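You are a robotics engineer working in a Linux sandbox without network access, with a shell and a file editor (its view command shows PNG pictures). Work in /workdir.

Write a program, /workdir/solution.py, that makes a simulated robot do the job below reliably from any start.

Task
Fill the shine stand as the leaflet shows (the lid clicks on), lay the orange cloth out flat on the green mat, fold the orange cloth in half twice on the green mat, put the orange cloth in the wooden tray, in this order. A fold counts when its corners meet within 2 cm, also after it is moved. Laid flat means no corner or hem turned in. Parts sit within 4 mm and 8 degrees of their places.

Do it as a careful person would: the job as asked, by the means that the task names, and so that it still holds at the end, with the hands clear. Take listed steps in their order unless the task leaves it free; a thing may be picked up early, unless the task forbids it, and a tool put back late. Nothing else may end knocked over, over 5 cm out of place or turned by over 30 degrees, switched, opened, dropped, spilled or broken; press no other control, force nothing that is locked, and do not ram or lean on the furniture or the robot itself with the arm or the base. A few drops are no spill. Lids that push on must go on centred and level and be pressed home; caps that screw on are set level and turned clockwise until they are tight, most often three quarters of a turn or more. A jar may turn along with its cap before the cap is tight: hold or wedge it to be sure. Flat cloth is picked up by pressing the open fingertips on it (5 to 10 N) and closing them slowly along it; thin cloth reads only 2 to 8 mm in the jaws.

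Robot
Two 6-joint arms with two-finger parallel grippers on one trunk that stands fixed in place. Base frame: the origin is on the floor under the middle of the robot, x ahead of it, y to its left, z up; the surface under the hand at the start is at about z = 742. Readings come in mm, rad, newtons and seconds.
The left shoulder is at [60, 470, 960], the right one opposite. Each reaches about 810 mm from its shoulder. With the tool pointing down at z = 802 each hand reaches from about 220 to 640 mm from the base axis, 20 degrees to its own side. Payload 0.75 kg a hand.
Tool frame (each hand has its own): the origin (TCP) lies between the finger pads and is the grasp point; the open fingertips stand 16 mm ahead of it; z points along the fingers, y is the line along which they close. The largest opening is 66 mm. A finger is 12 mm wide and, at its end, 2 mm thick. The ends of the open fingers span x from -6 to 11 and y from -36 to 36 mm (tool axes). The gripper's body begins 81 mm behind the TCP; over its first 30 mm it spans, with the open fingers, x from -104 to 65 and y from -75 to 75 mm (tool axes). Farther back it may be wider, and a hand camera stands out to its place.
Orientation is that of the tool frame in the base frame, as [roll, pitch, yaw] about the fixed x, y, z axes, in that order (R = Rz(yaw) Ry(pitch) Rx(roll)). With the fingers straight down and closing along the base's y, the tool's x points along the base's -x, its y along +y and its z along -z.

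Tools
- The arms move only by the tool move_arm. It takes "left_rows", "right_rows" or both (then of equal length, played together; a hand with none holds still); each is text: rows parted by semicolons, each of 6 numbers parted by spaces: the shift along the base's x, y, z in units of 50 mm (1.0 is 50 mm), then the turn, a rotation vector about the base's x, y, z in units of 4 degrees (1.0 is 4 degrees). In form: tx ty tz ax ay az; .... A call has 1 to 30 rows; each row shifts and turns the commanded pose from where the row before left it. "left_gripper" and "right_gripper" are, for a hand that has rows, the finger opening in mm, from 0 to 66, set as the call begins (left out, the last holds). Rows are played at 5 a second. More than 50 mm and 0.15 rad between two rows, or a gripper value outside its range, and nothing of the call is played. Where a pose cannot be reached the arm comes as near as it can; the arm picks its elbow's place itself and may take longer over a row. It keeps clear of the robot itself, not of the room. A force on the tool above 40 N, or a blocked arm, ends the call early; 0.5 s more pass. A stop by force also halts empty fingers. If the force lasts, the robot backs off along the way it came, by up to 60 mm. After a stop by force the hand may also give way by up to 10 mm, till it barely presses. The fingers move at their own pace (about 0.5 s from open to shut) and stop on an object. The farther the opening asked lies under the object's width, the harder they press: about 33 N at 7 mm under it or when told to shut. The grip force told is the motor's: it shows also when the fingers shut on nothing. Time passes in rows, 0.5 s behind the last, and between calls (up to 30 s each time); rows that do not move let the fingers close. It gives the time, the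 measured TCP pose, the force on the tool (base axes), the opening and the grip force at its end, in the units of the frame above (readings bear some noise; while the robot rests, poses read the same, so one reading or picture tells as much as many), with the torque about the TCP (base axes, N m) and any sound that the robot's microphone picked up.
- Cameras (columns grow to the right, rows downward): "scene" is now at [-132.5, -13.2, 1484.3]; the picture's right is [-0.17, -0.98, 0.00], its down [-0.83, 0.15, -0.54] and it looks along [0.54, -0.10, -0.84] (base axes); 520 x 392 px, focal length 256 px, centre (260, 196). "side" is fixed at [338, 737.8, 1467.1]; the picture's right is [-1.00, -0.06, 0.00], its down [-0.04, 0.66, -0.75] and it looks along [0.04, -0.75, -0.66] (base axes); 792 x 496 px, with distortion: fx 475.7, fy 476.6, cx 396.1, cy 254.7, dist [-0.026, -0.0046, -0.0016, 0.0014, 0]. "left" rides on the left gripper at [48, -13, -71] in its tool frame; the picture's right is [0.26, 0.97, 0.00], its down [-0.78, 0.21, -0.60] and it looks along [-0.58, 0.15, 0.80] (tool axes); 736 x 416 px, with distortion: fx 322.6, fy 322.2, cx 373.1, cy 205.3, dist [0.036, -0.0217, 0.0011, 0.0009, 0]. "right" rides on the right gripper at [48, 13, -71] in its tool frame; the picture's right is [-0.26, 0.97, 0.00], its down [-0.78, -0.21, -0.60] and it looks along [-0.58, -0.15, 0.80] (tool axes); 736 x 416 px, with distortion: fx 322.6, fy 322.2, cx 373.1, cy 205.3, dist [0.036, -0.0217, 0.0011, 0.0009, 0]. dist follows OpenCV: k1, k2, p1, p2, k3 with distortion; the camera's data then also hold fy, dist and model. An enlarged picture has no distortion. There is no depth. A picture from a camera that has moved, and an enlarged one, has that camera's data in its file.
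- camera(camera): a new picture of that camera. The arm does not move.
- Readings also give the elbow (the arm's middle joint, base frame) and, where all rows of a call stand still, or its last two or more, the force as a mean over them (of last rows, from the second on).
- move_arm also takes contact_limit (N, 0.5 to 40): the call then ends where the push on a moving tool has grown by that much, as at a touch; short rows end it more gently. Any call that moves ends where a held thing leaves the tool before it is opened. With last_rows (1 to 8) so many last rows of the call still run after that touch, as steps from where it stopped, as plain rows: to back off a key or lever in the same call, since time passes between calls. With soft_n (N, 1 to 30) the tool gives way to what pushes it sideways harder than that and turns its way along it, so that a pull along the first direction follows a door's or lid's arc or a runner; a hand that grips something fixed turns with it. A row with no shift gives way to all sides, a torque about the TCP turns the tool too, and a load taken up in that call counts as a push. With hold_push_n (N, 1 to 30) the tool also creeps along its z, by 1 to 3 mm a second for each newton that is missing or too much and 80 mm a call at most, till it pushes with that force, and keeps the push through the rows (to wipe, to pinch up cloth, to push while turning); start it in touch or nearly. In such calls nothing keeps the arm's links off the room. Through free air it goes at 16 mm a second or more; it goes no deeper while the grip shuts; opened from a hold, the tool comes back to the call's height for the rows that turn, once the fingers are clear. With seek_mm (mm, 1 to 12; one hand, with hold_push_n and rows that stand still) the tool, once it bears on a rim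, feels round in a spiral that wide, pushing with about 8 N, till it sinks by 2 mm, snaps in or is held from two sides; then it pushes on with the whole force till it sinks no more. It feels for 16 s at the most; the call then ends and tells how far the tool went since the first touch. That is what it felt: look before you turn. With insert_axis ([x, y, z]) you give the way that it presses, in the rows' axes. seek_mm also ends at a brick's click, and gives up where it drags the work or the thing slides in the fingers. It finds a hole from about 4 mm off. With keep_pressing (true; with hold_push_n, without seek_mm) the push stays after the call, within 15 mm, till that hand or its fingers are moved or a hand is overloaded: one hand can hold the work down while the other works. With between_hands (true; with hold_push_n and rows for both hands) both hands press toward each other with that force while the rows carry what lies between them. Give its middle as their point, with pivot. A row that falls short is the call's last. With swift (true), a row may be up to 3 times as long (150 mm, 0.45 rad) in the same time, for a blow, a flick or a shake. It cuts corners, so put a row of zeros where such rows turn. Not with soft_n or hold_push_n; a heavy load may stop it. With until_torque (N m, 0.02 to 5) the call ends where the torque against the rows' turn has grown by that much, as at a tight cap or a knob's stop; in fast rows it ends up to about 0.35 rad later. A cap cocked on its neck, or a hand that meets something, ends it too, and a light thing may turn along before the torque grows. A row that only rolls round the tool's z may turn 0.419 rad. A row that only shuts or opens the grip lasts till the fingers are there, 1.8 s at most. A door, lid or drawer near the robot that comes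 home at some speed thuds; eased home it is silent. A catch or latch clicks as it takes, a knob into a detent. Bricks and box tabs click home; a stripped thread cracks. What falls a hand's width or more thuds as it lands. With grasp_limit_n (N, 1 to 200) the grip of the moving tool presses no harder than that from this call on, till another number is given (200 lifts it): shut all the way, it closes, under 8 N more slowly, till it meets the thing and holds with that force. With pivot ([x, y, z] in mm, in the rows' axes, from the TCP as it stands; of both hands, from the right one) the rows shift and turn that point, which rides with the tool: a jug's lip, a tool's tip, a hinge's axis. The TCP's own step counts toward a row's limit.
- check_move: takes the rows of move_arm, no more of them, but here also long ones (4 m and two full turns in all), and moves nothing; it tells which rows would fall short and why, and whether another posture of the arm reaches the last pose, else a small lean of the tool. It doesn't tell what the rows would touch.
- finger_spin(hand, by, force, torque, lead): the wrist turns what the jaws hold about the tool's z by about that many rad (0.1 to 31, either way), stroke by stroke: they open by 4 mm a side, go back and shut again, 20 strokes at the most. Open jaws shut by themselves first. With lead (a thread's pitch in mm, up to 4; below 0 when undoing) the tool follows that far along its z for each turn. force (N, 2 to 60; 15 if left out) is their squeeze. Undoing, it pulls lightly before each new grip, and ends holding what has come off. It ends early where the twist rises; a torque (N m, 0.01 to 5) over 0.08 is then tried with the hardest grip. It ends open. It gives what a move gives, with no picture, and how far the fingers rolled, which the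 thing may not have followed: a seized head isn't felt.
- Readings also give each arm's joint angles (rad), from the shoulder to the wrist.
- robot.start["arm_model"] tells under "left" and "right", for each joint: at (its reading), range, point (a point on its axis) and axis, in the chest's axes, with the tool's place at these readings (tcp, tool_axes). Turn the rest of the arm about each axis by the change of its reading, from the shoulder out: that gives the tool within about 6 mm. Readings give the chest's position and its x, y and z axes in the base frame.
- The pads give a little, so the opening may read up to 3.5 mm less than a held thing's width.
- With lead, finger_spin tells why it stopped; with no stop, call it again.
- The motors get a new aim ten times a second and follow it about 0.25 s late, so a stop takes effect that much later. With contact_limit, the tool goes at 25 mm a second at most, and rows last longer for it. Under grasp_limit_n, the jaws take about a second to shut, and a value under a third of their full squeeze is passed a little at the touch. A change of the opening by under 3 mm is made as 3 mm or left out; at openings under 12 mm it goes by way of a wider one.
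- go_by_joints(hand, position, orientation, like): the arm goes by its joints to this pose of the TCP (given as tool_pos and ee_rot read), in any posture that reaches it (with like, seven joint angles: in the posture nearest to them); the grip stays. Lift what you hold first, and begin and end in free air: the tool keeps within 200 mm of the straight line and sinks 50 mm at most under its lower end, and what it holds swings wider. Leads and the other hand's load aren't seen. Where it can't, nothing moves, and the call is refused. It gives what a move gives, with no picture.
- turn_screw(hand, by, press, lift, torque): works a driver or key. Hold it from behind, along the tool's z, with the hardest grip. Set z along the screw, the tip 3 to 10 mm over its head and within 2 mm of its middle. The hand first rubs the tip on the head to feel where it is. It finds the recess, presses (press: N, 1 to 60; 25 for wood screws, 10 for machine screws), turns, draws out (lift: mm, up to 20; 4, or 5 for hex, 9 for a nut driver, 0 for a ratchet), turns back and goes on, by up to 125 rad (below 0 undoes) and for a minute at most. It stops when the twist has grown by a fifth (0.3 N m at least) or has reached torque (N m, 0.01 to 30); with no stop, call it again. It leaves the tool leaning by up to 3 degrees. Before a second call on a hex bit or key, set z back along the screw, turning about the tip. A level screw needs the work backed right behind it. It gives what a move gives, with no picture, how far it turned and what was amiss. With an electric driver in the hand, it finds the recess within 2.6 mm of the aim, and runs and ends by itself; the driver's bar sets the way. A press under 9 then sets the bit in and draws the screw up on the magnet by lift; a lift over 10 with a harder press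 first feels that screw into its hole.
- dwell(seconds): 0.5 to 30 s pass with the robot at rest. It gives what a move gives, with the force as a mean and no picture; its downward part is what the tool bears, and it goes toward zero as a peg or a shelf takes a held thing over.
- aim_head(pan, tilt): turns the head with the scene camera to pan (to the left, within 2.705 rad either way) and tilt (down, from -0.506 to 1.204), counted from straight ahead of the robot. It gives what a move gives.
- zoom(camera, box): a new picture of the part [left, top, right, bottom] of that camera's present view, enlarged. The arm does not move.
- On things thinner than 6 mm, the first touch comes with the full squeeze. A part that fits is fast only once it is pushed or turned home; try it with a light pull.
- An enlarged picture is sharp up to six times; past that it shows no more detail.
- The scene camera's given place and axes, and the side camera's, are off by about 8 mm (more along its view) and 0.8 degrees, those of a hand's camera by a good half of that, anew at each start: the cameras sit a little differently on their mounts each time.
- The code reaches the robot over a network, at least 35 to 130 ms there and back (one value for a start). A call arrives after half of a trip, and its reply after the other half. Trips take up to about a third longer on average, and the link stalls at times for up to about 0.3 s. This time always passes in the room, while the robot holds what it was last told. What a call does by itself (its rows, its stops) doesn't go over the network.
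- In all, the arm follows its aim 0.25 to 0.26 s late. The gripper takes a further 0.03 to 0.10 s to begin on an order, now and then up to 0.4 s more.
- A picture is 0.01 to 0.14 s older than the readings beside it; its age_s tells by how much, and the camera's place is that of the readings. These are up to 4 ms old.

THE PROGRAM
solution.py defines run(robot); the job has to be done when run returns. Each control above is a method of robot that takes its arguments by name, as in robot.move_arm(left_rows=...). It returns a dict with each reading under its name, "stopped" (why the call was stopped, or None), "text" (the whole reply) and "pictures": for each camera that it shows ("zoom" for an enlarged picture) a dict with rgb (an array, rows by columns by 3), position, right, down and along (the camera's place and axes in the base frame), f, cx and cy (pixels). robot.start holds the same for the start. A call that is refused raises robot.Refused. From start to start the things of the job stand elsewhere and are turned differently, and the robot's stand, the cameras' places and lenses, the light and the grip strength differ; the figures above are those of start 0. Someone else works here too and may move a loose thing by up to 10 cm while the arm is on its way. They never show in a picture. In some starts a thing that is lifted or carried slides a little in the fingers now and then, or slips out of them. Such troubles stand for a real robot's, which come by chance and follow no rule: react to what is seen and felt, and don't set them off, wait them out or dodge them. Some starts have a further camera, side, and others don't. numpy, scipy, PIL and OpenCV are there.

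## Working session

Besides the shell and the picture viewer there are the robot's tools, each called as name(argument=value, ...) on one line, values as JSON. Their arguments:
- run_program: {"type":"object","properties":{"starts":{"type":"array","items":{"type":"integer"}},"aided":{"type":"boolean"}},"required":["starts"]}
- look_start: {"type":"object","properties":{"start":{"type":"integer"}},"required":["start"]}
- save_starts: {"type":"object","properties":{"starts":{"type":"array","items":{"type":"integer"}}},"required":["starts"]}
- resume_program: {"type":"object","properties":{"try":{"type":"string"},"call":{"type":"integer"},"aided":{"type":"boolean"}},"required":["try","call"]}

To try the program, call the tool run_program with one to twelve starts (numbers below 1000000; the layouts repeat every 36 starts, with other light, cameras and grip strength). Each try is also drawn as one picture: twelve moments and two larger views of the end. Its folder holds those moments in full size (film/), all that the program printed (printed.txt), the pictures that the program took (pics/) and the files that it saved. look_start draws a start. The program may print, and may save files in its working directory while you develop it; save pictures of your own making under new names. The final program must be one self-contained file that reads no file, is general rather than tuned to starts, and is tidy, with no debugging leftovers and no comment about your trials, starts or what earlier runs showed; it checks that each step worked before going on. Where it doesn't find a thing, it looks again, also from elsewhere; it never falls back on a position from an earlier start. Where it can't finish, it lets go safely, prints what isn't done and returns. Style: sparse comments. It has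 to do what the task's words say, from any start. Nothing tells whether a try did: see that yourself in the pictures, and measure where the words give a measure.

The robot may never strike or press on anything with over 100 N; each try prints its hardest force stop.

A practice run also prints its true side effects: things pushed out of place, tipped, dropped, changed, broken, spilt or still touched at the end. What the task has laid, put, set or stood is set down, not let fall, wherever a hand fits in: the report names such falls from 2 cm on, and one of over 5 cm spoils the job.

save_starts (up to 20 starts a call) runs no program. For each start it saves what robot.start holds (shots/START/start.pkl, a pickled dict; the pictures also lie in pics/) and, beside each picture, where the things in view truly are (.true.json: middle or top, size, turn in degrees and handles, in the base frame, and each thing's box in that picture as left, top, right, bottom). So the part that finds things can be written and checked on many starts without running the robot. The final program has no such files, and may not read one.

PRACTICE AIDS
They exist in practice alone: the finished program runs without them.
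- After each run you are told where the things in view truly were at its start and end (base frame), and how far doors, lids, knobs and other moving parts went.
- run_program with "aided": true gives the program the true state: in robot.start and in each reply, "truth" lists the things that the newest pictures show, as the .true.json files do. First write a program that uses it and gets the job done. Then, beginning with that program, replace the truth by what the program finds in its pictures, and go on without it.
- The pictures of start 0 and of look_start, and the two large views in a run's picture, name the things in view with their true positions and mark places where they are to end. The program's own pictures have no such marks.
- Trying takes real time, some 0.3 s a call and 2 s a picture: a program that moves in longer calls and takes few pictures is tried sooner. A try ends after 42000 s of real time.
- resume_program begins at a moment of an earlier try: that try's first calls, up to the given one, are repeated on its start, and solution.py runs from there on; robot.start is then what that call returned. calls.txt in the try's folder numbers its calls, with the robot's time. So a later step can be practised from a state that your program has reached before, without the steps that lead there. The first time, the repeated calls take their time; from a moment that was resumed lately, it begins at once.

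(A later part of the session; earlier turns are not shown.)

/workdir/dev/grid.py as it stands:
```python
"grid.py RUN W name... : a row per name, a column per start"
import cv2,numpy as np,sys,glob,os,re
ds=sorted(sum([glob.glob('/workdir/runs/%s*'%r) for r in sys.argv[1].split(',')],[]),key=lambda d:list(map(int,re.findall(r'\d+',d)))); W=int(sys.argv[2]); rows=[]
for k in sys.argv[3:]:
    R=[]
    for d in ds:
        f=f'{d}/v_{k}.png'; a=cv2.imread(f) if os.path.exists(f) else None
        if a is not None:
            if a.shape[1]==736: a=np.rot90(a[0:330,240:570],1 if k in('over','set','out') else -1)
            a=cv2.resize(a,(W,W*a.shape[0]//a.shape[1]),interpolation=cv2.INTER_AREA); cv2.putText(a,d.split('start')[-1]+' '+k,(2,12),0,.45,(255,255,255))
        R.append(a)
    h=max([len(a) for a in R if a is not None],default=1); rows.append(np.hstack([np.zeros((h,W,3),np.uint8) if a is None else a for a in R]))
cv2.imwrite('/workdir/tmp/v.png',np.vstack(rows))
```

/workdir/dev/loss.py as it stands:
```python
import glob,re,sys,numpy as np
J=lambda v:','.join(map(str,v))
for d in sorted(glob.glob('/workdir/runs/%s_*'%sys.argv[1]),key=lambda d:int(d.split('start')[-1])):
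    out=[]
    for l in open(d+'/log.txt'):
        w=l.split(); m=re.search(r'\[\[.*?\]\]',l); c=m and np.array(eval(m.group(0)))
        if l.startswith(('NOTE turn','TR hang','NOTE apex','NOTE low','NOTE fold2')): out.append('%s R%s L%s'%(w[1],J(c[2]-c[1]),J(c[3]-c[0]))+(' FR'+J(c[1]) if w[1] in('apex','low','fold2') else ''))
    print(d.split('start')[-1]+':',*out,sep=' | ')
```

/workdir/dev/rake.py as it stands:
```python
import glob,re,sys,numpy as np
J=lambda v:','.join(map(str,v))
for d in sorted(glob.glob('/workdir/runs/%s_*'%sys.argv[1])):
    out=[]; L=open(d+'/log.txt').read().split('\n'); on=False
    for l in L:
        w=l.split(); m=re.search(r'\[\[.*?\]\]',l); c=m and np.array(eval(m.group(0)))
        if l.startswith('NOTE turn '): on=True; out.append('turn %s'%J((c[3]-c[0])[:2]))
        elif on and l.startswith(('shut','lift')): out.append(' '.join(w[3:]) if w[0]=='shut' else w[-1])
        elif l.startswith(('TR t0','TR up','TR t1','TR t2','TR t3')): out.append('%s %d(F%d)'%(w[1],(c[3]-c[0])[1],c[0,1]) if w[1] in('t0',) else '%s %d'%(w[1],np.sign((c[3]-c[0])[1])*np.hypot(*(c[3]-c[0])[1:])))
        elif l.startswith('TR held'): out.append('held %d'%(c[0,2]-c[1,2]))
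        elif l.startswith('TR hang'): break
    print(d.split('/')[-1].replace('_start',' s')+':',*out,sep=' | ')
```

run_program(starts=[1,2,3,5,7,8,12,13,16], aided=true)

```text
start 1: the program ran to its end; ended at 248 s after 159 calls; force stops 0; side effects: none; picture: runs/074_start1/film.png
truly, at the start (base frame, mm): small wax tin middle [241.0, 160.0, 754.0], turned 138.0 degrees; white lotion bottle middle [260.0, 334.0, 775.0], turned 57.0 degrees; red shine brush middle [347.0, 161.0, 756.0], turned 128.0 degrees; dauber middle [355.0, 330.0, 797.0], turned -90.0 degrees; blue tin lid middle [252.0, 263.0, 745.0], turned 96.0 degrees; orange cloth middle [457.0, -59.0, 753.0], its own corners [[545.0, 43.0, 744.0], [607.0, -102.0, 743.0], [417.0, -199.0, 743.0], [280.0, 29.0, 743.0]], 52% lying open; green mat top [445.0, -100.0, 742.0], turned -90.0 degrees; wooden tray top [415.0, -450.0, 745.0], turned -90.0 degrees; cork filler middle [410.0, 450.0, 762.0], turned 0.0 degrees; steel shank middle [305.0, 450.0, 762.0], turned 0.0 degrees; dark heel lift middle [410.0, 541.0, 763.0], turned -90.0 degrees; steel toe plate middle [516.0, 538.0, 761.0], turned -90.0 degrees; pale heel lift middle [305.0, 541.0, 763.0], turned -90.0 degrees; pale heel lift middle [410.0, 636.0, 763.0], turned -90.0 degrees; ribbed top piece middle [515.0, 636.0, 763.0], turned -90.0 degrees; dark heel lift middle [305.0, 636.0, 763.0], turned -90.0 degrees
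truly, at the end (base frame, mm): small wax tin middle [241.0, 160.0, 754.0], turned 138.0 degrees; white lotion bottle middle [260.0, 334.0, 775.0], turned 57.0 degrees; red shine brush middle [347.0, 161.0, 756.0], turned 128.0 degrees; dauber middle [355.0, 330.0, 797.0], turned -90.0 degrees; blue tin lid middle [252.0, 263.0, 745.0], turned 96.0 degrees; orange cloth middle [415.0, -444.0, 752.0], its own corners [[336.0, -371.0, 748.0], [348.0, -363.0, 749.0], [338.0, -363.0, 748.0], [335.0, -379.0, 749.0]], 26% lying open; green mat top [445.0, -100.0, 742.0], turned -90.0 degrees; wooden tray top [415.0, -450.0, 745.0], turned -90.0 degrees; steel shank middle [305.0, 450.0, 762.0], turned 0.0 degrees; pale heel lift middle [305.0, 541.0, 763.0], turned -90.0 degrees; cork filler middle [410.0, 450.0, 762.0], turned 0.0 degrees; dark heel lift middle [410.0, 541.0, 763.0], turned -90.0 degrees; wooden tray middle [415.0, -450.0, 753.0], turned -90.0 degrees; dark heel lift middle [305.0, 636.0, 763.0], turned -90.0 degrees; pale heel lift middle [410.0, 636.0, 763.0], turned -90.0 degrees; steel toe plate middle [516.0, 538.0, 761.0], turned -90.0 degrees

start 2: the program ran to its end; ended at 251 s after 167 calls; force stops 0; side effects: none; picture: runs/074_start2/film.png
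truly, at the start (base frame, mm): small wax tin middle [346.0, 220.0, 754.0], turned -91.0 degrees; white lotion bottle middle [277.0, 337.0, 775.0], turned 16.0 degrees; red shine brush middle [412.0, 205.0, 755.0], turned -93.0 degrees; dauber middle [405.0, 330.0, 797.0], turned -90.0 degrees; blue tin lid middle [487.0, 374.0, 745.0], turned 3.0 degrees; orange cloth middle [465.0, -57.0, 753.0], its own corners [[538.0, 55.0, 744.0], [622.0, -76.0, 743.0], [438.0, -206.0, 743.0], [276.0, 5.0, 743.0]], 52% lying open; green mat top [495.0, -100.0, 742.0], turned -90.0 degrees; wooden tray top [465.0, -450.0, 745.0], turned -90.0 degrees; steel shank middle [355.0, 450.0, 762.0], turned 0.0 degrees; cork filler middle [460.0, 450.0, 762.0], turned 0.0 degrees
truly, at the end (base frame, mm): small wax tin middle [346.0, 220.0, 754.0], turned -91.0 degrees; white lotion bottle middle [277.0, 337.0, 775.0], turned 16.0 degrees; red shine brush middle [412.0, 205.0, 755.0], turned -93.0 degrees; dauber middle [405.0, 330.0, 797.0], turned -90.0 degrees; blue tin lid middle [487.0, 374.0, 745.0], turned 3.0 degrees; orange cloth middle [460.0, -444.0, 749.0], its own corners [[374.0, -368.0, 749.0], [376.0, -373.0, 748.0], [372.0, -372.0, 746.0], [377.0, -381.0, 751.0]], 26% lying open; green mat top [495.0, -100.0, 742.0], turned -90.0 degrees; wooden tray top [465.0, -450.0, 745.0], turned -90.0 degrees; steel shank middle [355.0, 450.0, 762.0], turned 0.0 degrees; pale heel lift middle [355.0, 541.0, 763.0], turned -90.0 degrees; dark heel lift middle [355.0, 636.0, 763.0], turned -90.0 degrees; cork filler middle [460.0, 450.0, 762.0], turned 0.0 degrees; dark heel lift middle [460.0, 541.0, 763.0], turned -90.0 degrees; wooden tray middle [465.0, -450.0, 753.0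], turned -90.0 degrees; pale heel lift middle [460.0, 636.0, 763.0], turned -90.0 degrees; steel toe plate middle [566.0, 538.0, 761.0], turned -90.0 degrees

start 3: the program ran to its end; ended at 261 s after 163 calls; force stops 0; side effects: none; picture: runs/074_start3/film.png
truly, at the start (base frame, mm): small wax tin middle [305.0, 183.0, 754.0], turned 148.0 degrees; white lotion bottle middle [502.0, 366.0, 775.0], turned 154.0 degrees; red shine brush middle [406.0, 233.0, 755.0], turned -81.0 degrees; dauber middle [405.0, 330.0, 797.0], turned -90.0 degrees; blue tin lid middle [332.0, 305.0, 745.0], turned -2.0 degrees; orange cloth middle [461.0, -102.0, 753.0], its own corners [[550.0, -2.0, 744.0], [613.0, -147.0, 743.0], [410.0, -242.0, 743.0], [287.0, -8.0, 743.0]], 52% lying open; green mat top [495.0, -100.0, 742.0], turned -90.0 degrees; wooden tray top [465.0, -450.0, 745.0], turned -90.0 degrees; steel shank middle [355.0, 450.0, 762.0], turned 0.0 degrees; cork filler middle [460.0, 450.0, 762.0], turned 0.0 degrees; pale heel lift middle [355.0, 541.0, 763.0], turned -90.0 degrees; dark heel lift middle [460.0, 541.0, 763.0], turned -90.0 degrees
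truly, at the end (base frame, mm): small wax tin middle [305.0, 183.0, 754.0], turned 148.0 degrees; white lotion bottle middle [502.0, 366.0, 775.0], turned 154.0 degrees; red shine brush middle [406.0, 233.0, 755.0], turned -81.0 degrees; dauber middle [405.0, 330.0, 797.0], turned -90.0 degrees; blue tin lid middle [332.0, 305.0, 745.0], turned -2.0 degrees; orange cloth middle [460.0, -442.0, 750.0], its own corners [[376.0, -362.0, 746.0], [390.0, -359.0, 748.0], [381.0, -369.0, 746.0], [375.0, -377.0, 748.0]], 28% lying open; green mat top [495.0, -100.0, 742.0], turned -90.0 degrees; wooden tray top [465.0, -450.0, 745.0], turned -90.0 degrees; steel shank middle [355.0, 450.0, 762.0], turned 0.0 degrees; pale heel lift middle [355.0, 541.0, 763.0], turned -90.0 degrees; dark heel lift middle [355.0, 636.0, 763.0], turned -90.0 degrees; cork filler middle [460.0, 450.0, 762.0], turned 0.0 degrees; dark heel lift middle [460.0, 541.0, 763.0], turned -90.0 degrees; wooden tray middle [465.0, -450.0, 753.0], turned -90.0 degrees; pale heel lift middle [460.0, 636.0, 763.0], turned -90.0 degrees; steel toe plate middle [566.0, 538.0, 761.0], turned -90.0 degrees

start 5: the program ran to its end; ended at 256 s after 167 calls; force stops 0; side effects: none; picture: runs/074_start5/film.png
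truly, at the start (base frame, mm): small wax tin middle [346.0, 110.0, 754.0], turned 154.0 degrees; white lotion bottle middle [350.0, 237.0, 775.0], turned -147.0 degrees; red shine brush middle [446.0, 107.0, 756.0], turned 115.0 degrees; dauber middle [455.0, 280.0, 797.0], turned -90.0 degrees; blue tin lid middle [590.0, 302.0, 745.0], turned -35.0 degrees; orange cloth middle [527.0, -128.0, 753.0], its own corners [[588.0, -11.0, 744.0], [685.0, -136.0, 743.0], [512.0, -275.0, 743.0], [336.0, -83.0, 743.0]], 51% lying open; green mat top [545.0, -150.0, 742.0], turned -90.0 degrees; wooden tray top [515.0, -500.0, 745.0], turned -90.0 degrees; steel shank middle [405.0, 400.0, 762.0], turned 0.0 degrees; cork filler middle [510.0, 400.0, 762.0], turned 0.0 degrees; pale heel lift middle [405.0, 491.0, 763.0], turned -90.0 degrees
truly, at the end (base frame, mm): small wax tin middle [346.0, 110.0, 754.0], turned 154.0 degrees; white lotion bottle middle [350.0, 237.0, 775.0], turned -147.0 degrees; red shine brush middle [446.0, 107.0, 756.0], turned 115.0 degrees; dauber middle [455.0, 280.0, 797.0], turned -90.0 degrees; blue tin lid middle [590.0, 302.0, 745.0], turned -35.0 degrees; orange cloth middle [512.0, -490.0, 751.0], its own corners [[440.0, -400.0, 747.0], [430.0, -415.0, 747.0], [426.0, -420.0, 746.0], [435.0, -421.0, 749.0]], 27% lying open; green mat top [545.0, -150.0, 742.0], turned -90.0 degrees; wooden tray top [515.0, -500.0, 745.0], turned -90.0 degrees; pale heel lift middle [405.0, 491.0, 763.0], turned -90.0 degrees; steel shank middle [405.0, 400.0, 762.0], turned 0.0 degrees; dark heel lift middle [405.0, 586.0, 763.0], turned -90.0 degrees; dark heel lift middle [510.0, 491.0, 763.0], turned -90.0 degrees; cork filler middle [510.0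, 400.0, 762.0], turned 0.0 degrees; pale heel lift middle [510.0, 586.0, 763.0], turned -90.0 degrees; wooden tray middle [515.0, -500.0, 753.0], turned -90.0 degrees; steel toe plate middle [616.0, 488.0, 761.0], turned -90.0 degrees

start 7: the program ran to its end; ended at 290 s after 186 calls; force stops 0; side effects: none; picture: runs/074_start7/film.png
truly, at the start (base frame, mm): small wax tin middle [250.0, 124.0, 754.0], turned -81.0 degrees; white lotion bottle middle [274.0, 306.0, 775.0], turned 52.0 degrees; red shine brush middle [348.0, 125.0, 755.0], turned 99.0 degrees; dauber middle [355.0, 280.0, 797.0], turned -90.0 degrees; blue tin lid middle [246.0, 223.0, 745.0], turned 100.0 degrees; orange cloth middle [448.0, -109.0, 753.0], its own corners [[516.0, 4.0, 744.0], [603.0, -128.0, 743.0], [424.0, -259.0, 743.0], [261.0, -54.0, 743.0]], 51% lying open; green mat top [445.0, -150.0, 742.0], turned -90.0 degrees; wooden tray top [415.0, -500.0, 745.0], turned -90.0 degrees; cork filler middle [410.0, 400.0, 762.0], turned 0.0 degrees; steel shank middle [305.0, 400.0, 762.0], turned 0.0 degrees; dark heel lift middle [410.0, 491.0, 763.0], turned -90.0 degrees; pale heel lift middle [305.0, 491.0, 763.0], turned -90.0 degrees; steel toe plate middle [516.0, 488.0, 761.0], turned -90.0 degrees; pale heel lift middle [410.0, 586.0, 763.0], turned -90.0 degrees; dark heel lift middle [305.0, 586.0, 763.0], turned -90.0 degrees
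truly, at the end (base frame, mm): small wax tin middle [250.0, 124.0, 754.0], turned -81.0 degrees; white lotion bottle middle [274.0, 306.0, 775.0], turned 52.0 degrees; red shine brush middle [348.0, 125.0, 755.0], turned 99.0 degrees; dauber middle [355.0, 280.0, 797.0], turned -90.0 degrees; blue tin lid middle [246.0, 223.0, 745.0], turned 100.0 degrees; orange cloth middle [412.0, -499.0, 750.0], its own corners [[330.0, -420.0, 749.0], [333.0, -422.0, 748.0], [331.0, -417.0, 746.0], [330.0, -438.0, 751.0]], 27% lying open; green mat top [445.0, -150.0, 742.0], turned -90.0 degrees; wooden tray top [415.0, -500.0, 745.0], turned -90.0 degrees; pale heel lift middle [305.0, 491.0, 763.0], turned -90.0 degrees; steel shank middle [305.0, 400.0, 762.0], turned 0.0 degrees; dark heel lift middle [410.0, 491.0, 763.0], turned -90.0 degrees; dark heel lift middle [305.0, 586.0, 763.0], turned -90.0 degrees; cork filler middle [410.0, 400.0, 762.0], turned 0.0 degrees; wooden tray middle [415.0, -500.0, 753.0], turned -90.0 degrees; pale heel lift middle [410.0, 586.0, 763.0], turned -90.0 degrees; steel toe plate middle [516.0, 488.0, 761.0], turned -90.0 degrees
Trying again: the pinch missed

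start 8: the program ran to its end; ended at 298 s after 187 calls; force stops 0; side effects: none; picture: runs/074_start8/film.png
truly, at the start (base frame, mm): small wax tin middle [295.0, 96.0, 754.0], turned 152.0 degrees; white lotion bottle middle [288.0, 283.0, 775.0], turned -95.0 degrees; red shine brush middle [386.0, 135.0, 755.0], turned 112.0 degrees; dauber middle [405.0, 230.0, 797.0], turned -90.0 degrees; blue tin lid middle [295.0, 210.0, 745.0], turned -87.0 degrees; orange cloth middle [543.0, -167.0, 753.0], its own corners [[643.0, -81.0, 744.0], [688.0, -232.0, 743.0], [471.0, -297.0, 743.0], [381.0, -54.0, 743.0]], 52% lying open; green mat top [495.0, -200.0, 742.0], turned -90.0 degrees; wooden tray top [465.0, -550.0, 745.0], turned -90.0 degrees; steel shank middle [355.0, 350.0, 762.0], turned 0.0 degrees; cork filler middle [460.0, 350.0, 762.0], turned 0.0 degrees; pale heel lift middle [355.0, 441.0, 763.0], turned -90.0 degrees
truly, at the end (base frame, mm): small wax tin middle [295.0, 96.0, 754.0], turned 152.0 degrees; white lotion bottle middle [288.0, 283.0, 775.0], turned -95.0 degrees; red shine brush middle [386.0, 135.0, 755.0], turned 112.0 degrees; dauber middle [405.0, 230.0, 797.0], turned -90.0 degrees; blue tin lid middle [295.0, 210.0, 745.0], turned -87.0 degrees; orange cloth middle [462.0, -536.0, 751.0], its own corners [[373.0, -524.0, 748.0], [388.0, -469.0, 749.0], [379.0, -450.0, 753.0], [361.0, -484.0, 746.0]], 29% lying open; green mat top [495.0, -200.0, 742.0], turned -90.0 degrees; wooden tray top [465.0, -550.0, 745.0], turned -90.0 degrees; pale heel lift middle [355.0, 441.0, 763.0], turned -90.0 degrees; dark heel lift middle [355.0, 536.0, 763.0], turned -90.0 degrees; steel shank middle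 [355.0, 350.0, 762.0], turned 0.0 degrees; dark heel lift middle [460.0, 441.0, 763.0], turned -90.0 degrees; pale heel lift middle [460.0, 536.0, 763.0], turned -90.0 degrees; cork filler middle [460.0, 350.0, 762.0], turned 0.0 degrees; wooden tray middle [465.0, -550.0, 753.0], turned -90.0 degrees; steel toe plate middle [566.0, 438.0, 761.0], turned -90.0 degrees

start 12: the program ran to its end; ended at 367 s after 233 calls; force stops 0; side effects: none; picture: runs/074_start12/film.png
truly, at the start (base frame, mm): small wax tin middle [349.0, 92.0, 754.0], turned -71.0 degrees; white lotion bottle middle [372.0, 274.0, 775.0], turned 178.0 degrees; red shine brush middle [445.0, 120.0, 755.0], turned -109.0 degrees; dauber middle [455.0, 230.0, 797.0], turned -90.0 degrees; blue tin lid middle [451.0, 293.0, 745.0], turned 69.0 degrees; orange cloth middle [505.0, -187.0, 753.0], its own corners [[593.0, -87.0, 744.0], [657.0, -232.0, 743.0], [455.0, -328.0, 743.0], [330.0, -96.0, 743.0]], 52% lying open; green mat top [545.0, -200.0, 742.0], turned -90.0 degrees; wooden tray top [515.0, -550.0, 745.0], turned -90.0 degrees; wooden tray middle [515.0, -550.0, 753.0], turned -90.0 degrees; steel shank middle [405.0, 350.0, 762.0], turned 0.0 degrees
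truly, at the end (base frame, mm): small wax tin middle [349.0, 92.0, 754.0], turned -71.0 degrees; white lotion bottle middle [372.0, 274.0, 775.0], turned 178.0 degrees; red shine brush middle [469.0, 67.0, 756.0], turned -108.0 degrees; dauber middle [455.0, 230.0, 797.0], turned -90.0 degrees; blue tin lid middle [451.0, 293.0, 745.0], turned 69.0 degrees; orange cloth middle [519.0, -542.0, 749.0], its own corners [[426.0, -465.0, 746.0], [423.0, -480.0, 747.0], [428.0, -490.0, 746.0], [446.0, -472.0, 750.0]], 27% lying open; green mat top [545.0, -200.0, 742.0], turned -90.0 degrees; wooden tray top [515.0, -550.0, 745.0], turned -90.0 degrees; pale heel lift middle [405.0, 441.0, 763.0], turned -90.0 degrees; dark heel lift middle [405.0, 536.0, 763.0], turned -90.0 degrees; steel shank middle [405.0, 350.0, 762.0], turned 0.0 degrees; dark heel lift middle [510.0, 441.0, 763.0], turned -90.0 degrees; pale heel lift middle [510.0, 536.0, 763.0], turned -90.0 degrees; wooden tray middle [515.0, -550.0, 753.0], turned -90.0 degrees; cork filler middle [510.0, 350.0, 762.0], turned 0.0 degrees; steel toe plate middle [616.0, 438.0, 761.0], turned -90.0 degrees
Laying the cloth out again: the cloth does not lie flat
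Trying again: the fold was not caught

start 13: the program ran to its end; ended at 258 s after 164 calls; force stops 0; side effects: none; picture: runs/074_start13/film.png
truly, at the start (base frame, mm): small wax tin middle [331.0, 129.0, 754.0], turned -23.0 degrees; white lotion bottle middle [351.0, 288.0, 775.0], turned -96.0 degrees; red shine brush middle [439.0, 118.0, 755.0], turned 20.0 degrees; dauber middle [455.0, 280.0, 797.0], turned -90.0 degrees; blue tin lid middle [340.0, 217.0, 745.0], turned -145.0 degrees; orange cloth middle [578.0, -201.0, 753.0], its own corners [[678.0, -114.0, 744.0], [723.0, -265.0, 743.0], [512.0, -332.0, 743.0], [418.0, -89.0, 743.0]], 52% lying open; green mat top [545.0, -150.0, 742.0], turned -90.0 degrees; wooden tray top [515.0, -500.0, 745.0], turned -90.0 degrees; steel shank middle [405.0, 400.0, 762.0], turned 0.0 degrees; cork filler middle [510.0, 400.0, 762.0], turned 0.0 degrees; pale heel lift middle [405.0, 491.0, 763.0], turned -90.0 degrees
truly, at the end (base frame, mm): small wax tin middle [331.0, 129.0, 754.0], turned -23.0 degrees; white lotion bottle middle [351.0, 288.0, 775.0], turned -96.0 degrees; red shine brush middle [439.0, 118.0, 755.0], turned 20.0 degrees; dauber middle [455.0, 280.0, 797.0], turned -90.0 degrees; blue tin lid middle [340.0, 217.0, 745.0], turned -145.0 degrees; orange cloth middle [510.0, -495.0, 752.0], its own corners [[426.0, -420.0, 747.0], [439.0, -417.0, 748.0], [430.0, -426.0, 746.0], [427.0, -426.0, 749.0]], 26% lying open; green mat top [545.0, -150.0, 742.0], turned -90.0 degrees; wooden tray top [515.0, -500.0, 745.0], turned -90.0 degrees; pale heel lift middle [405.0, 491.0, 763.0], turned -90.0 degrees; steel shank middle [405.0, 400.0, 762.0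], turned 0.0 degrees; dark heel lift middle [405.0, 586.0, 763.0], turned -90.0 degrees; dark heel lift middle [510.0, 491.0, 763.0], turned -90.0 degrees; cork filler middle [510.0, 400.0, 762.0], turned 0.0 degrees; pale heel lift middle [510.0, 586.0, 763.0], turned -90.0 degrees; wooden tray middle [515.0, -500.0, 753.0], turned -90.0 degrees; steel toe plate middle [616.0, 488.0, 761.0], turned -90.0 degrees

start 16: the program ran to its end; ended at 260 s after 166 calls; force stops 0; side effects: none; picture: runs/074_start16/film.png
truly, at the start (base frame, mm): small wax tin middle [370.0, 123.0, 754.0], turned -35.0 degrees; white lotion bottle middle [333.0, 210.0, 775.0], turned 98.0 degrees; red shine brush middle [458.0, 164.0, 755.0], turned -83.0 degrees; dauber middle [455.0, 280.0, 797.0], turned -90.0 degrees; blue tin lid middle [340.0, 331.0, 745.0], turned -174.0 degrees; orange cloth middle [585.0, -178.0, 753.0], its own corners [[694.0, -101.0, 744.0], [722.0, -257.0, 743.0], [508.0, -303.0, 743.0], [433.0, -51.0, 743.0]], 52% lying open; green mat top [545.0, -150.0, 742.0], turned -90.0 degrees; wooden tray top [515.0, -500.0, 745.0], turned -90.0 degrees; steel shank middle [405.0, 400.0, 762.0], turned 0.0 degrees; cork filler middle [510.0, 400.0, 762.0], turned 0.0 degrees
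truly, at the end (base frame, mm): small wax tin middle [370.0, 123.0, 754.0], turned -35.0 degrees; white lotion bottle middle [333.0, 210.0, 775.0], turned 98.0 degrees; red shine brush middle [470.0, 150.0, 757.0], turned -72.0 degrees; dauber middle [455.0, 280.0, 797.0], turned -90.0 degrees; blue tin lid middle [340.0, 331.0, 745.0], turned -174.0 degrees; orange cloth middle [513.0, -491.0, 750.0], its own corners [[423.0, -420.0, 748.0], [431.0, -422.0, 748.0], [429.0, -410.0, 746.0], [424.0, -441.0, 750.0]], 27% lying open; green mat top [545.0, -150.0, 742.0], turned -90.0 degrees; wooden tray top [515.0, -500.0, 745.0], turned -90.0 degrees; pale heel lift middle [405.0, 491.0, 763.0], turned -90.0 degrees; steel shank middle [405.0, 400.0, 762.0], turned 0.0 degrees; dark heel lift middle [405.0, 586.0, 763.0], turned -90.0 degrees; dark heel lift middle [510.0, 491.0, 763.0], turned -90.0 degrees; cork filler middle [510.0, 400.0, 762.0], turned 0.0 degrees; pale heel lift middle [510.0, 586.0, 763.0], turned -90.0 degrees; wooden tray middle [515.0, -500.0, 753.0], turned -90.0 degrees; steel toe plate middle [616.0, 488.0, 761.0], turned -90.0 degrees
```

```bash
cd /workdir && python3 dev/rep.py 074 | cut -c1-330; python3 dev/rake.py 074 | cut -c1-200
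```

```text
1:  z2 e179  0.99  z2 e181  0.99  F1 12 (-5,-6,0|-3,-11,0)  turn 7,-3  up 7,-3 S131[-9,8,0]  held [25,16] 8,-6 2.2  drift [13,0,0] -7  F2 20 (4,-9|-2,-2|10,-16|12,-9)  jaw 2.9  END 21 dy 5,14,1  !DONE
2:  z2 e201  0.98  z2 e206  1.0  F1 12 (-4,-9,0|-4,-10,0)  turn 11,-4  up 8,-3 S128[-9,9,0]  held [26,24] 10,-3 2.5  drift [2,5,0] -19  F2 12 (0,0|1,3|9,-5|11,3)  jaw 3.4  END 13 dy -2,6,0  !DONE
3:  z2 e201  0.99  z1 e205  0.99  F1 14 (-7,-11,0|-2,-12,0)  turn 11,-5  up 9,-3 S130[-9,3,0]  held [30,11] 11,-6 2.7  drift [9,-1,0] -12  F2 19 (5,-15|-1,-3|11,-11|15,-13)  jaw 8.7  END 23 dy 1,1,-5  !DONE
5:  z1 e203  1.0  z1 e204  1.0  F1 15 (-5,-11,0|-8,-12,-1)  turn 11,-4  up 9,-2 S124[-9,10,0]  held [9,18] 7,-2 2.6  drift [8,0,0] -13  F2 21 (-3,-5|2,-7|15,-16|7,0)  jaw 3.1  END 24 dy -7,0,-8  !DONE
7:  z2 e178  0.99  z2 e182  0.99  !STOPPED 46 stopped in row 3 (right hand): the held thing left the tool  !SAY fold_once the pinch missed  F1 14 (-4,-12,1|-4,-12,4)  turn 12,-6  up 10,-1 S130[-12,3,0]  held [29,13] 13,-5 2.5  drift [5,-1,0] 10  F2 18 (1,-5|5,-2|0,-4|17,-4)  jaw 3.2  END 22 dy 2,3,-1  !DONE
8:  z3 e204  0.99  z1 e211  1.0  F1 16 (-6,-8,0|-8,-13,0)  turn 8,-5  up 7,-9 S129[2,5,0]  held [53,6] 15,-20 1.6  held [59,9] 18,-22 1.6  held [24,31] -41,-15 2.8  drift [1,0,0] -20  F2 49 (41,12|-6,18|-7,3|1,-1)  jaw 4.3  END 74 dy 7,22,-3  !DONE
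12:  z2 e207  0.94  !SAY flatten the cloth does not lie flat  z2 e208  0.98  z2 e214  0.99  F1 13 (-5,-9,0|-5,-11,0)  turn 10,-3  !SAY fold_again the fold was not caught  up 6,2 S142[-3,-6,0]  held [18,32] 3,14 2.2  drift [0,1,0] -11  F2 44 (-9,-4|3,-8|24,-15|-7,16)  jaw 2.9  END 26 dy 3,15,-1  !DONE
13:  z4 e205  0.99  z1 e212  1.0  F1 13 (-5,-9,0|-7,-10,0)  turn 9,-4  up 8,-5 S131[-10,6,0]  held [25,12] 12,-7 2.3  drift [4,-1,0] -14  F2 13 (4,-11|-1,0|9,-8|8,-10)  jaw 2.7  END 15 dy 0,0,-3  !DONE
16:  z2 e201  0.99  z1 e208  1.0  F1 14 (-5,-11,0|3,-13,0)  turn 10,-3  up 9,-4 S128[-10,7,0]  held [24,18] 15,-3 2.6  drift [7,-1,0] -13  F2 19 (0,-7|3,-1|1,1|17,-5)  jaw 10.9  END 32 dy 3,12,-2  !DONE
074 s1: | turn 7,-3 | 0.1 0.4 0.9 F2 -2 -1 o2.2 | t0 -3(F1) | up -3 | t1 -3 | t2 2 | t3 0 | held -6
074 s12: | turn 10,-3 | 6.9 0.2 7.6 F6 -5 1 o0.0 | 1.8 0.9 0.7 F5 -5 -1 o1.9 | t0 -2(F0) | up 2 | t1 3 | t2 22 | t3 24 | held 14
074 s13: | turn 9,-4 | 0.1 0.7 0.5 F5 -5 -1 o2.3 | t0 -4(F-1) | up -5 | t1 -4 | t2 0 | t3 -4 | held -7
074 s16: | turn 10,-3 | 1.6 0.3 1.2 F6 -4 -1 o2.1 | t0 -2(F-1) | up -4 | t1 -5 | t2 4 | t3 6 | held -3
074 s2: | turn 11,-4 | -0.4 -1.2 2.5 F6 -4 -1 o2.2 | t0 -4(F-2) | up -3 | t1 -3 | t2 3 | t3 2 | held -3
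074 s3: | turn 11,-5 | 0.3 0.5 0.0 F5 -3 -1 o2.1 | t0 -5(F-4) | up -3 | t1 -2 | t2 3 | t3 -2 | held -6
074 s5: | turn 11,-4 | -0.9 0.4 1.5 F5 -5 -1 o2.0 | t0 -5(F-2) | up -2 | t1 -2 | t2 2 | t3 3 | held -2
074 s7: | turn 12,-6 | -1.0 -0.3 2.4 F3 -3 -1 o2.3 | t0 -5(F-5) | up -1 | t1 -2 | t2 3 | t3 0 | held -5
074 s8: | turn 8,-5 | -3.0 -3.4 1.2 F7 -8 -1 o2.8 | t0 -6(F-3) | up -9 | t1 -11 | t2 -3 | t3 -10 | held -20 | t1 -7 | t2 -3 | t3 -13 | held -22 | t1 -8 | t2 21 | t3 -8 | held -15
```

```bash
cd /workdir; python3 dev/loss.py 074; grep -H "TR l2\|TR t0\|TR up\|TR hang" runs/074_start{1,2,5,8,16}/log.txt | cut -c10-135; python3 dev/grid.py 074 210 gl up held hang apex low fold2 tray
```

```text
1: | turn R12,-5,0 L7,-3,0 | hang R8,-6,-6 L10,-6,3 | apex R9,-12,11 L11,-6,4 FR0,0,4 | low R11,-10,11 L9,-3,6 FR13,-1,4 | fold2 R12,-14,6 L8,0,2 FR-2,-2,4
2: | turn R11,-5,0 L11,-4,0 | hang R-1,-2,-8 L11,-4,3 | apex R7,-9,2 L11,-4,3 FR-7,9,4 | low R7,-9,3 L10,-1,4 FR1,10,4 | fold2 R8,-8,-1 L11,3,2 FR1,3,2
3: | turn R14,-2,0 L11,-5,0 | hang R4,-1,-7 L12,-5,6 | apex R12,-8,3 L12,-5,6 FR-1,-2,5 | low R13,-6,3 L11,-2,7 FR8,-3,5 | fold2 R12,-8,-2 L10,2,1 FR-1,-3,3
5: | turn R12,-9,-1 L11,-4,0 | hang R1,-4,-6 L10,-3,-1 | apex R12,-11,5 L10,-3,0 FR1,-6,2 | low R12,-9,4 L11,-2,1 FR10,-7,2 | fold2 R13,-9,4 L10,5,8 FR2,-7,2
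7: | turn R12,-7,4 L12,-6,0 | hang R10,-2,-8 L14,-5,6 | apex R-5,-4,-2 L15,-5,8 FR7,4,5 | low R-5,-3,-3 L14,0,9 FR13,3,5 | fold2 R-5,-2,-2 L16,1,2 FR5,-2,3
8: | turn R12,-10,0 L8,-5,0 | hang R5,-9,-10 L-37,-16,15 | apex R-1,-13,5 L-38,-17,14 FR-2,15,4 | low R-1,-12,6 L-38,-12,16 FR-2,15,4 | fold2 R-1,-15,1 L-40,-13,1 FR-6,18,4
12: | turn R12,-6,0 L10,-3,0 | hang R5,3,-4 L5,13,0 | apex R21,-7,2 L4,13,0 FR1,-6,2 | low R21,-7,2 L4,13,-5 FR1,-6,2 | fold2 R21,-7,2 L2,20,8 FR3,-8,1
13: | turn R10,-7,0 L9,-4,0 | hang R8,-1,-8 L14,-6,3 | apex R10,-7,1 L14,-7,3 FR-1,0,6 | low R9,-8,2 L12,-3,6 FR3,0,5 | fold2 R10,-8,-2 L4,1,2 FR-1,0,3
16: | turn R14,1,0 L10,-3,0 | hang R-2,5,-13 L17,-3,-1 | apex R-3,2,-1 L17,-3,-1 FR4,0,3 | low R-2,0,-1 L17,-3,1 FR10,0,3 | fold2 R-2,2,-1 L17,2,3 FR3,-1,2
start1/log.txt:TR l2 [[46,167,1],[-246,171,1],[-258,175,1],[39,170,1]] tip [0,29,11] lag [0,0,1] F [2,-2,-1] [2.2, 0.0]
start1/log.txt:TR t0 [[1,1,1],[293,-3,1],[305,-7,1],[8,-2,1]] tip [49,109,4] lag [2,1,0] F [2,0,11] [2.2, 0.0]
start1/log.txt:TR up [[1,2,1],[295,-8,1],[308,-11,1],[8,-1,1]] span 131 [-9,8,0]
start1/log.txt:TR hang [[-112,-11,321],[-83,8,53],[-75,2,47],[-102,-17,324]]
start2/log.txt:TR l2 [[42,168,1],[-252,168,1],[-263,172,1],[32,172,1]] tip [0,31,11] lag [0,-1,3] F [6,-4,-1] [2.2, 0.0]
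start2/log.txt:TR t0 [[0,-2,1],[294,0,1],[305,-5,1],[10,-6,1]] tip [45,108,5] lag [1,1,2] F [2,1,11] [2.2, 0.0]
start2/log.txt:TR up [[1,0,1],[297,-8,1],[308,-12,1],[9,-3,1]] span 128 [-9,9,0]
start2/log.txt:TR hang [[-110,-17,319],[-82,-3,52],[-83,-5,44],[-99,-21,322]]
start5/log.txt:TR l2 [[42,164,1],[-251,160,2],[-264,168,1],[31,169,1]] tip [1,30,10] lag [-1,0,2] F [5,-5,-1] [2.0, 0.0]
start5/log.txt:TR t0 [[-1,-2,1],[294,6,2],[306,-2,1],[10,-7,1]] tip [43,104,3] lag [0,0,0] F [2,3,11] [2.0, 0.0]
start5/log.txt:TR up [[1,-1,1],[298,-3,2],[309,-12,1],[10,-3,2]] span 124 [-9,10,0]
start5/log.txt:TR hang [[-95,-18,333],[-86,-4,53],[-85,-8,47],[-85,-21,332]]
start8/log.txt:TR l2 [[39,166,1],[-255,153,1],[-268,161,1],[31,171,1]] tip [3,33,12] lag [-3,-3,1] F [7,-8,-1] [2.8, 0.0]
start8/log.txt:TR t0 [[-1,-3,1],[293,10,1],[305,2,1],[7,-9,1]] tip [39,104,2] lag [1,0,-1] F [2,1,11] [2.5, 0.0]
start8/log.txt:TR up [[-13,10,1],[281,8,1],[294,-2,1],[-6,1,1]] span 129 [2,5,0]
start8/log.txt:TR hang [[-70,-15,313],[-85,-18,73],[-80,-27,63],[-107,-31,328]]
start16/log.txt:TR l2 [[44,166,1],[-249,172,1],[-261,170,1],[34,168,1]] tip [-2,28,13] lag [2,0,1] F [6,-4,-1] [2.1, 0.0]
start16/log.txt:TR t0 [[1,-1,1],[294,-8,1],[307,-5,1],[11,-3,1]] tip [47,107,4] lag [1,1,1] F [2,4,11] [2.1, 0.0]
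start16/log.txt:TR up [[1,0,1],[296,-11,1],[310,-9,1],[10,-4,1]] span 128 [-10,7,0]
start16/log.txt:TR hang [[-108,-14,321],[-71,6,51],[-73,11,38],[-91,-17,320]]
```

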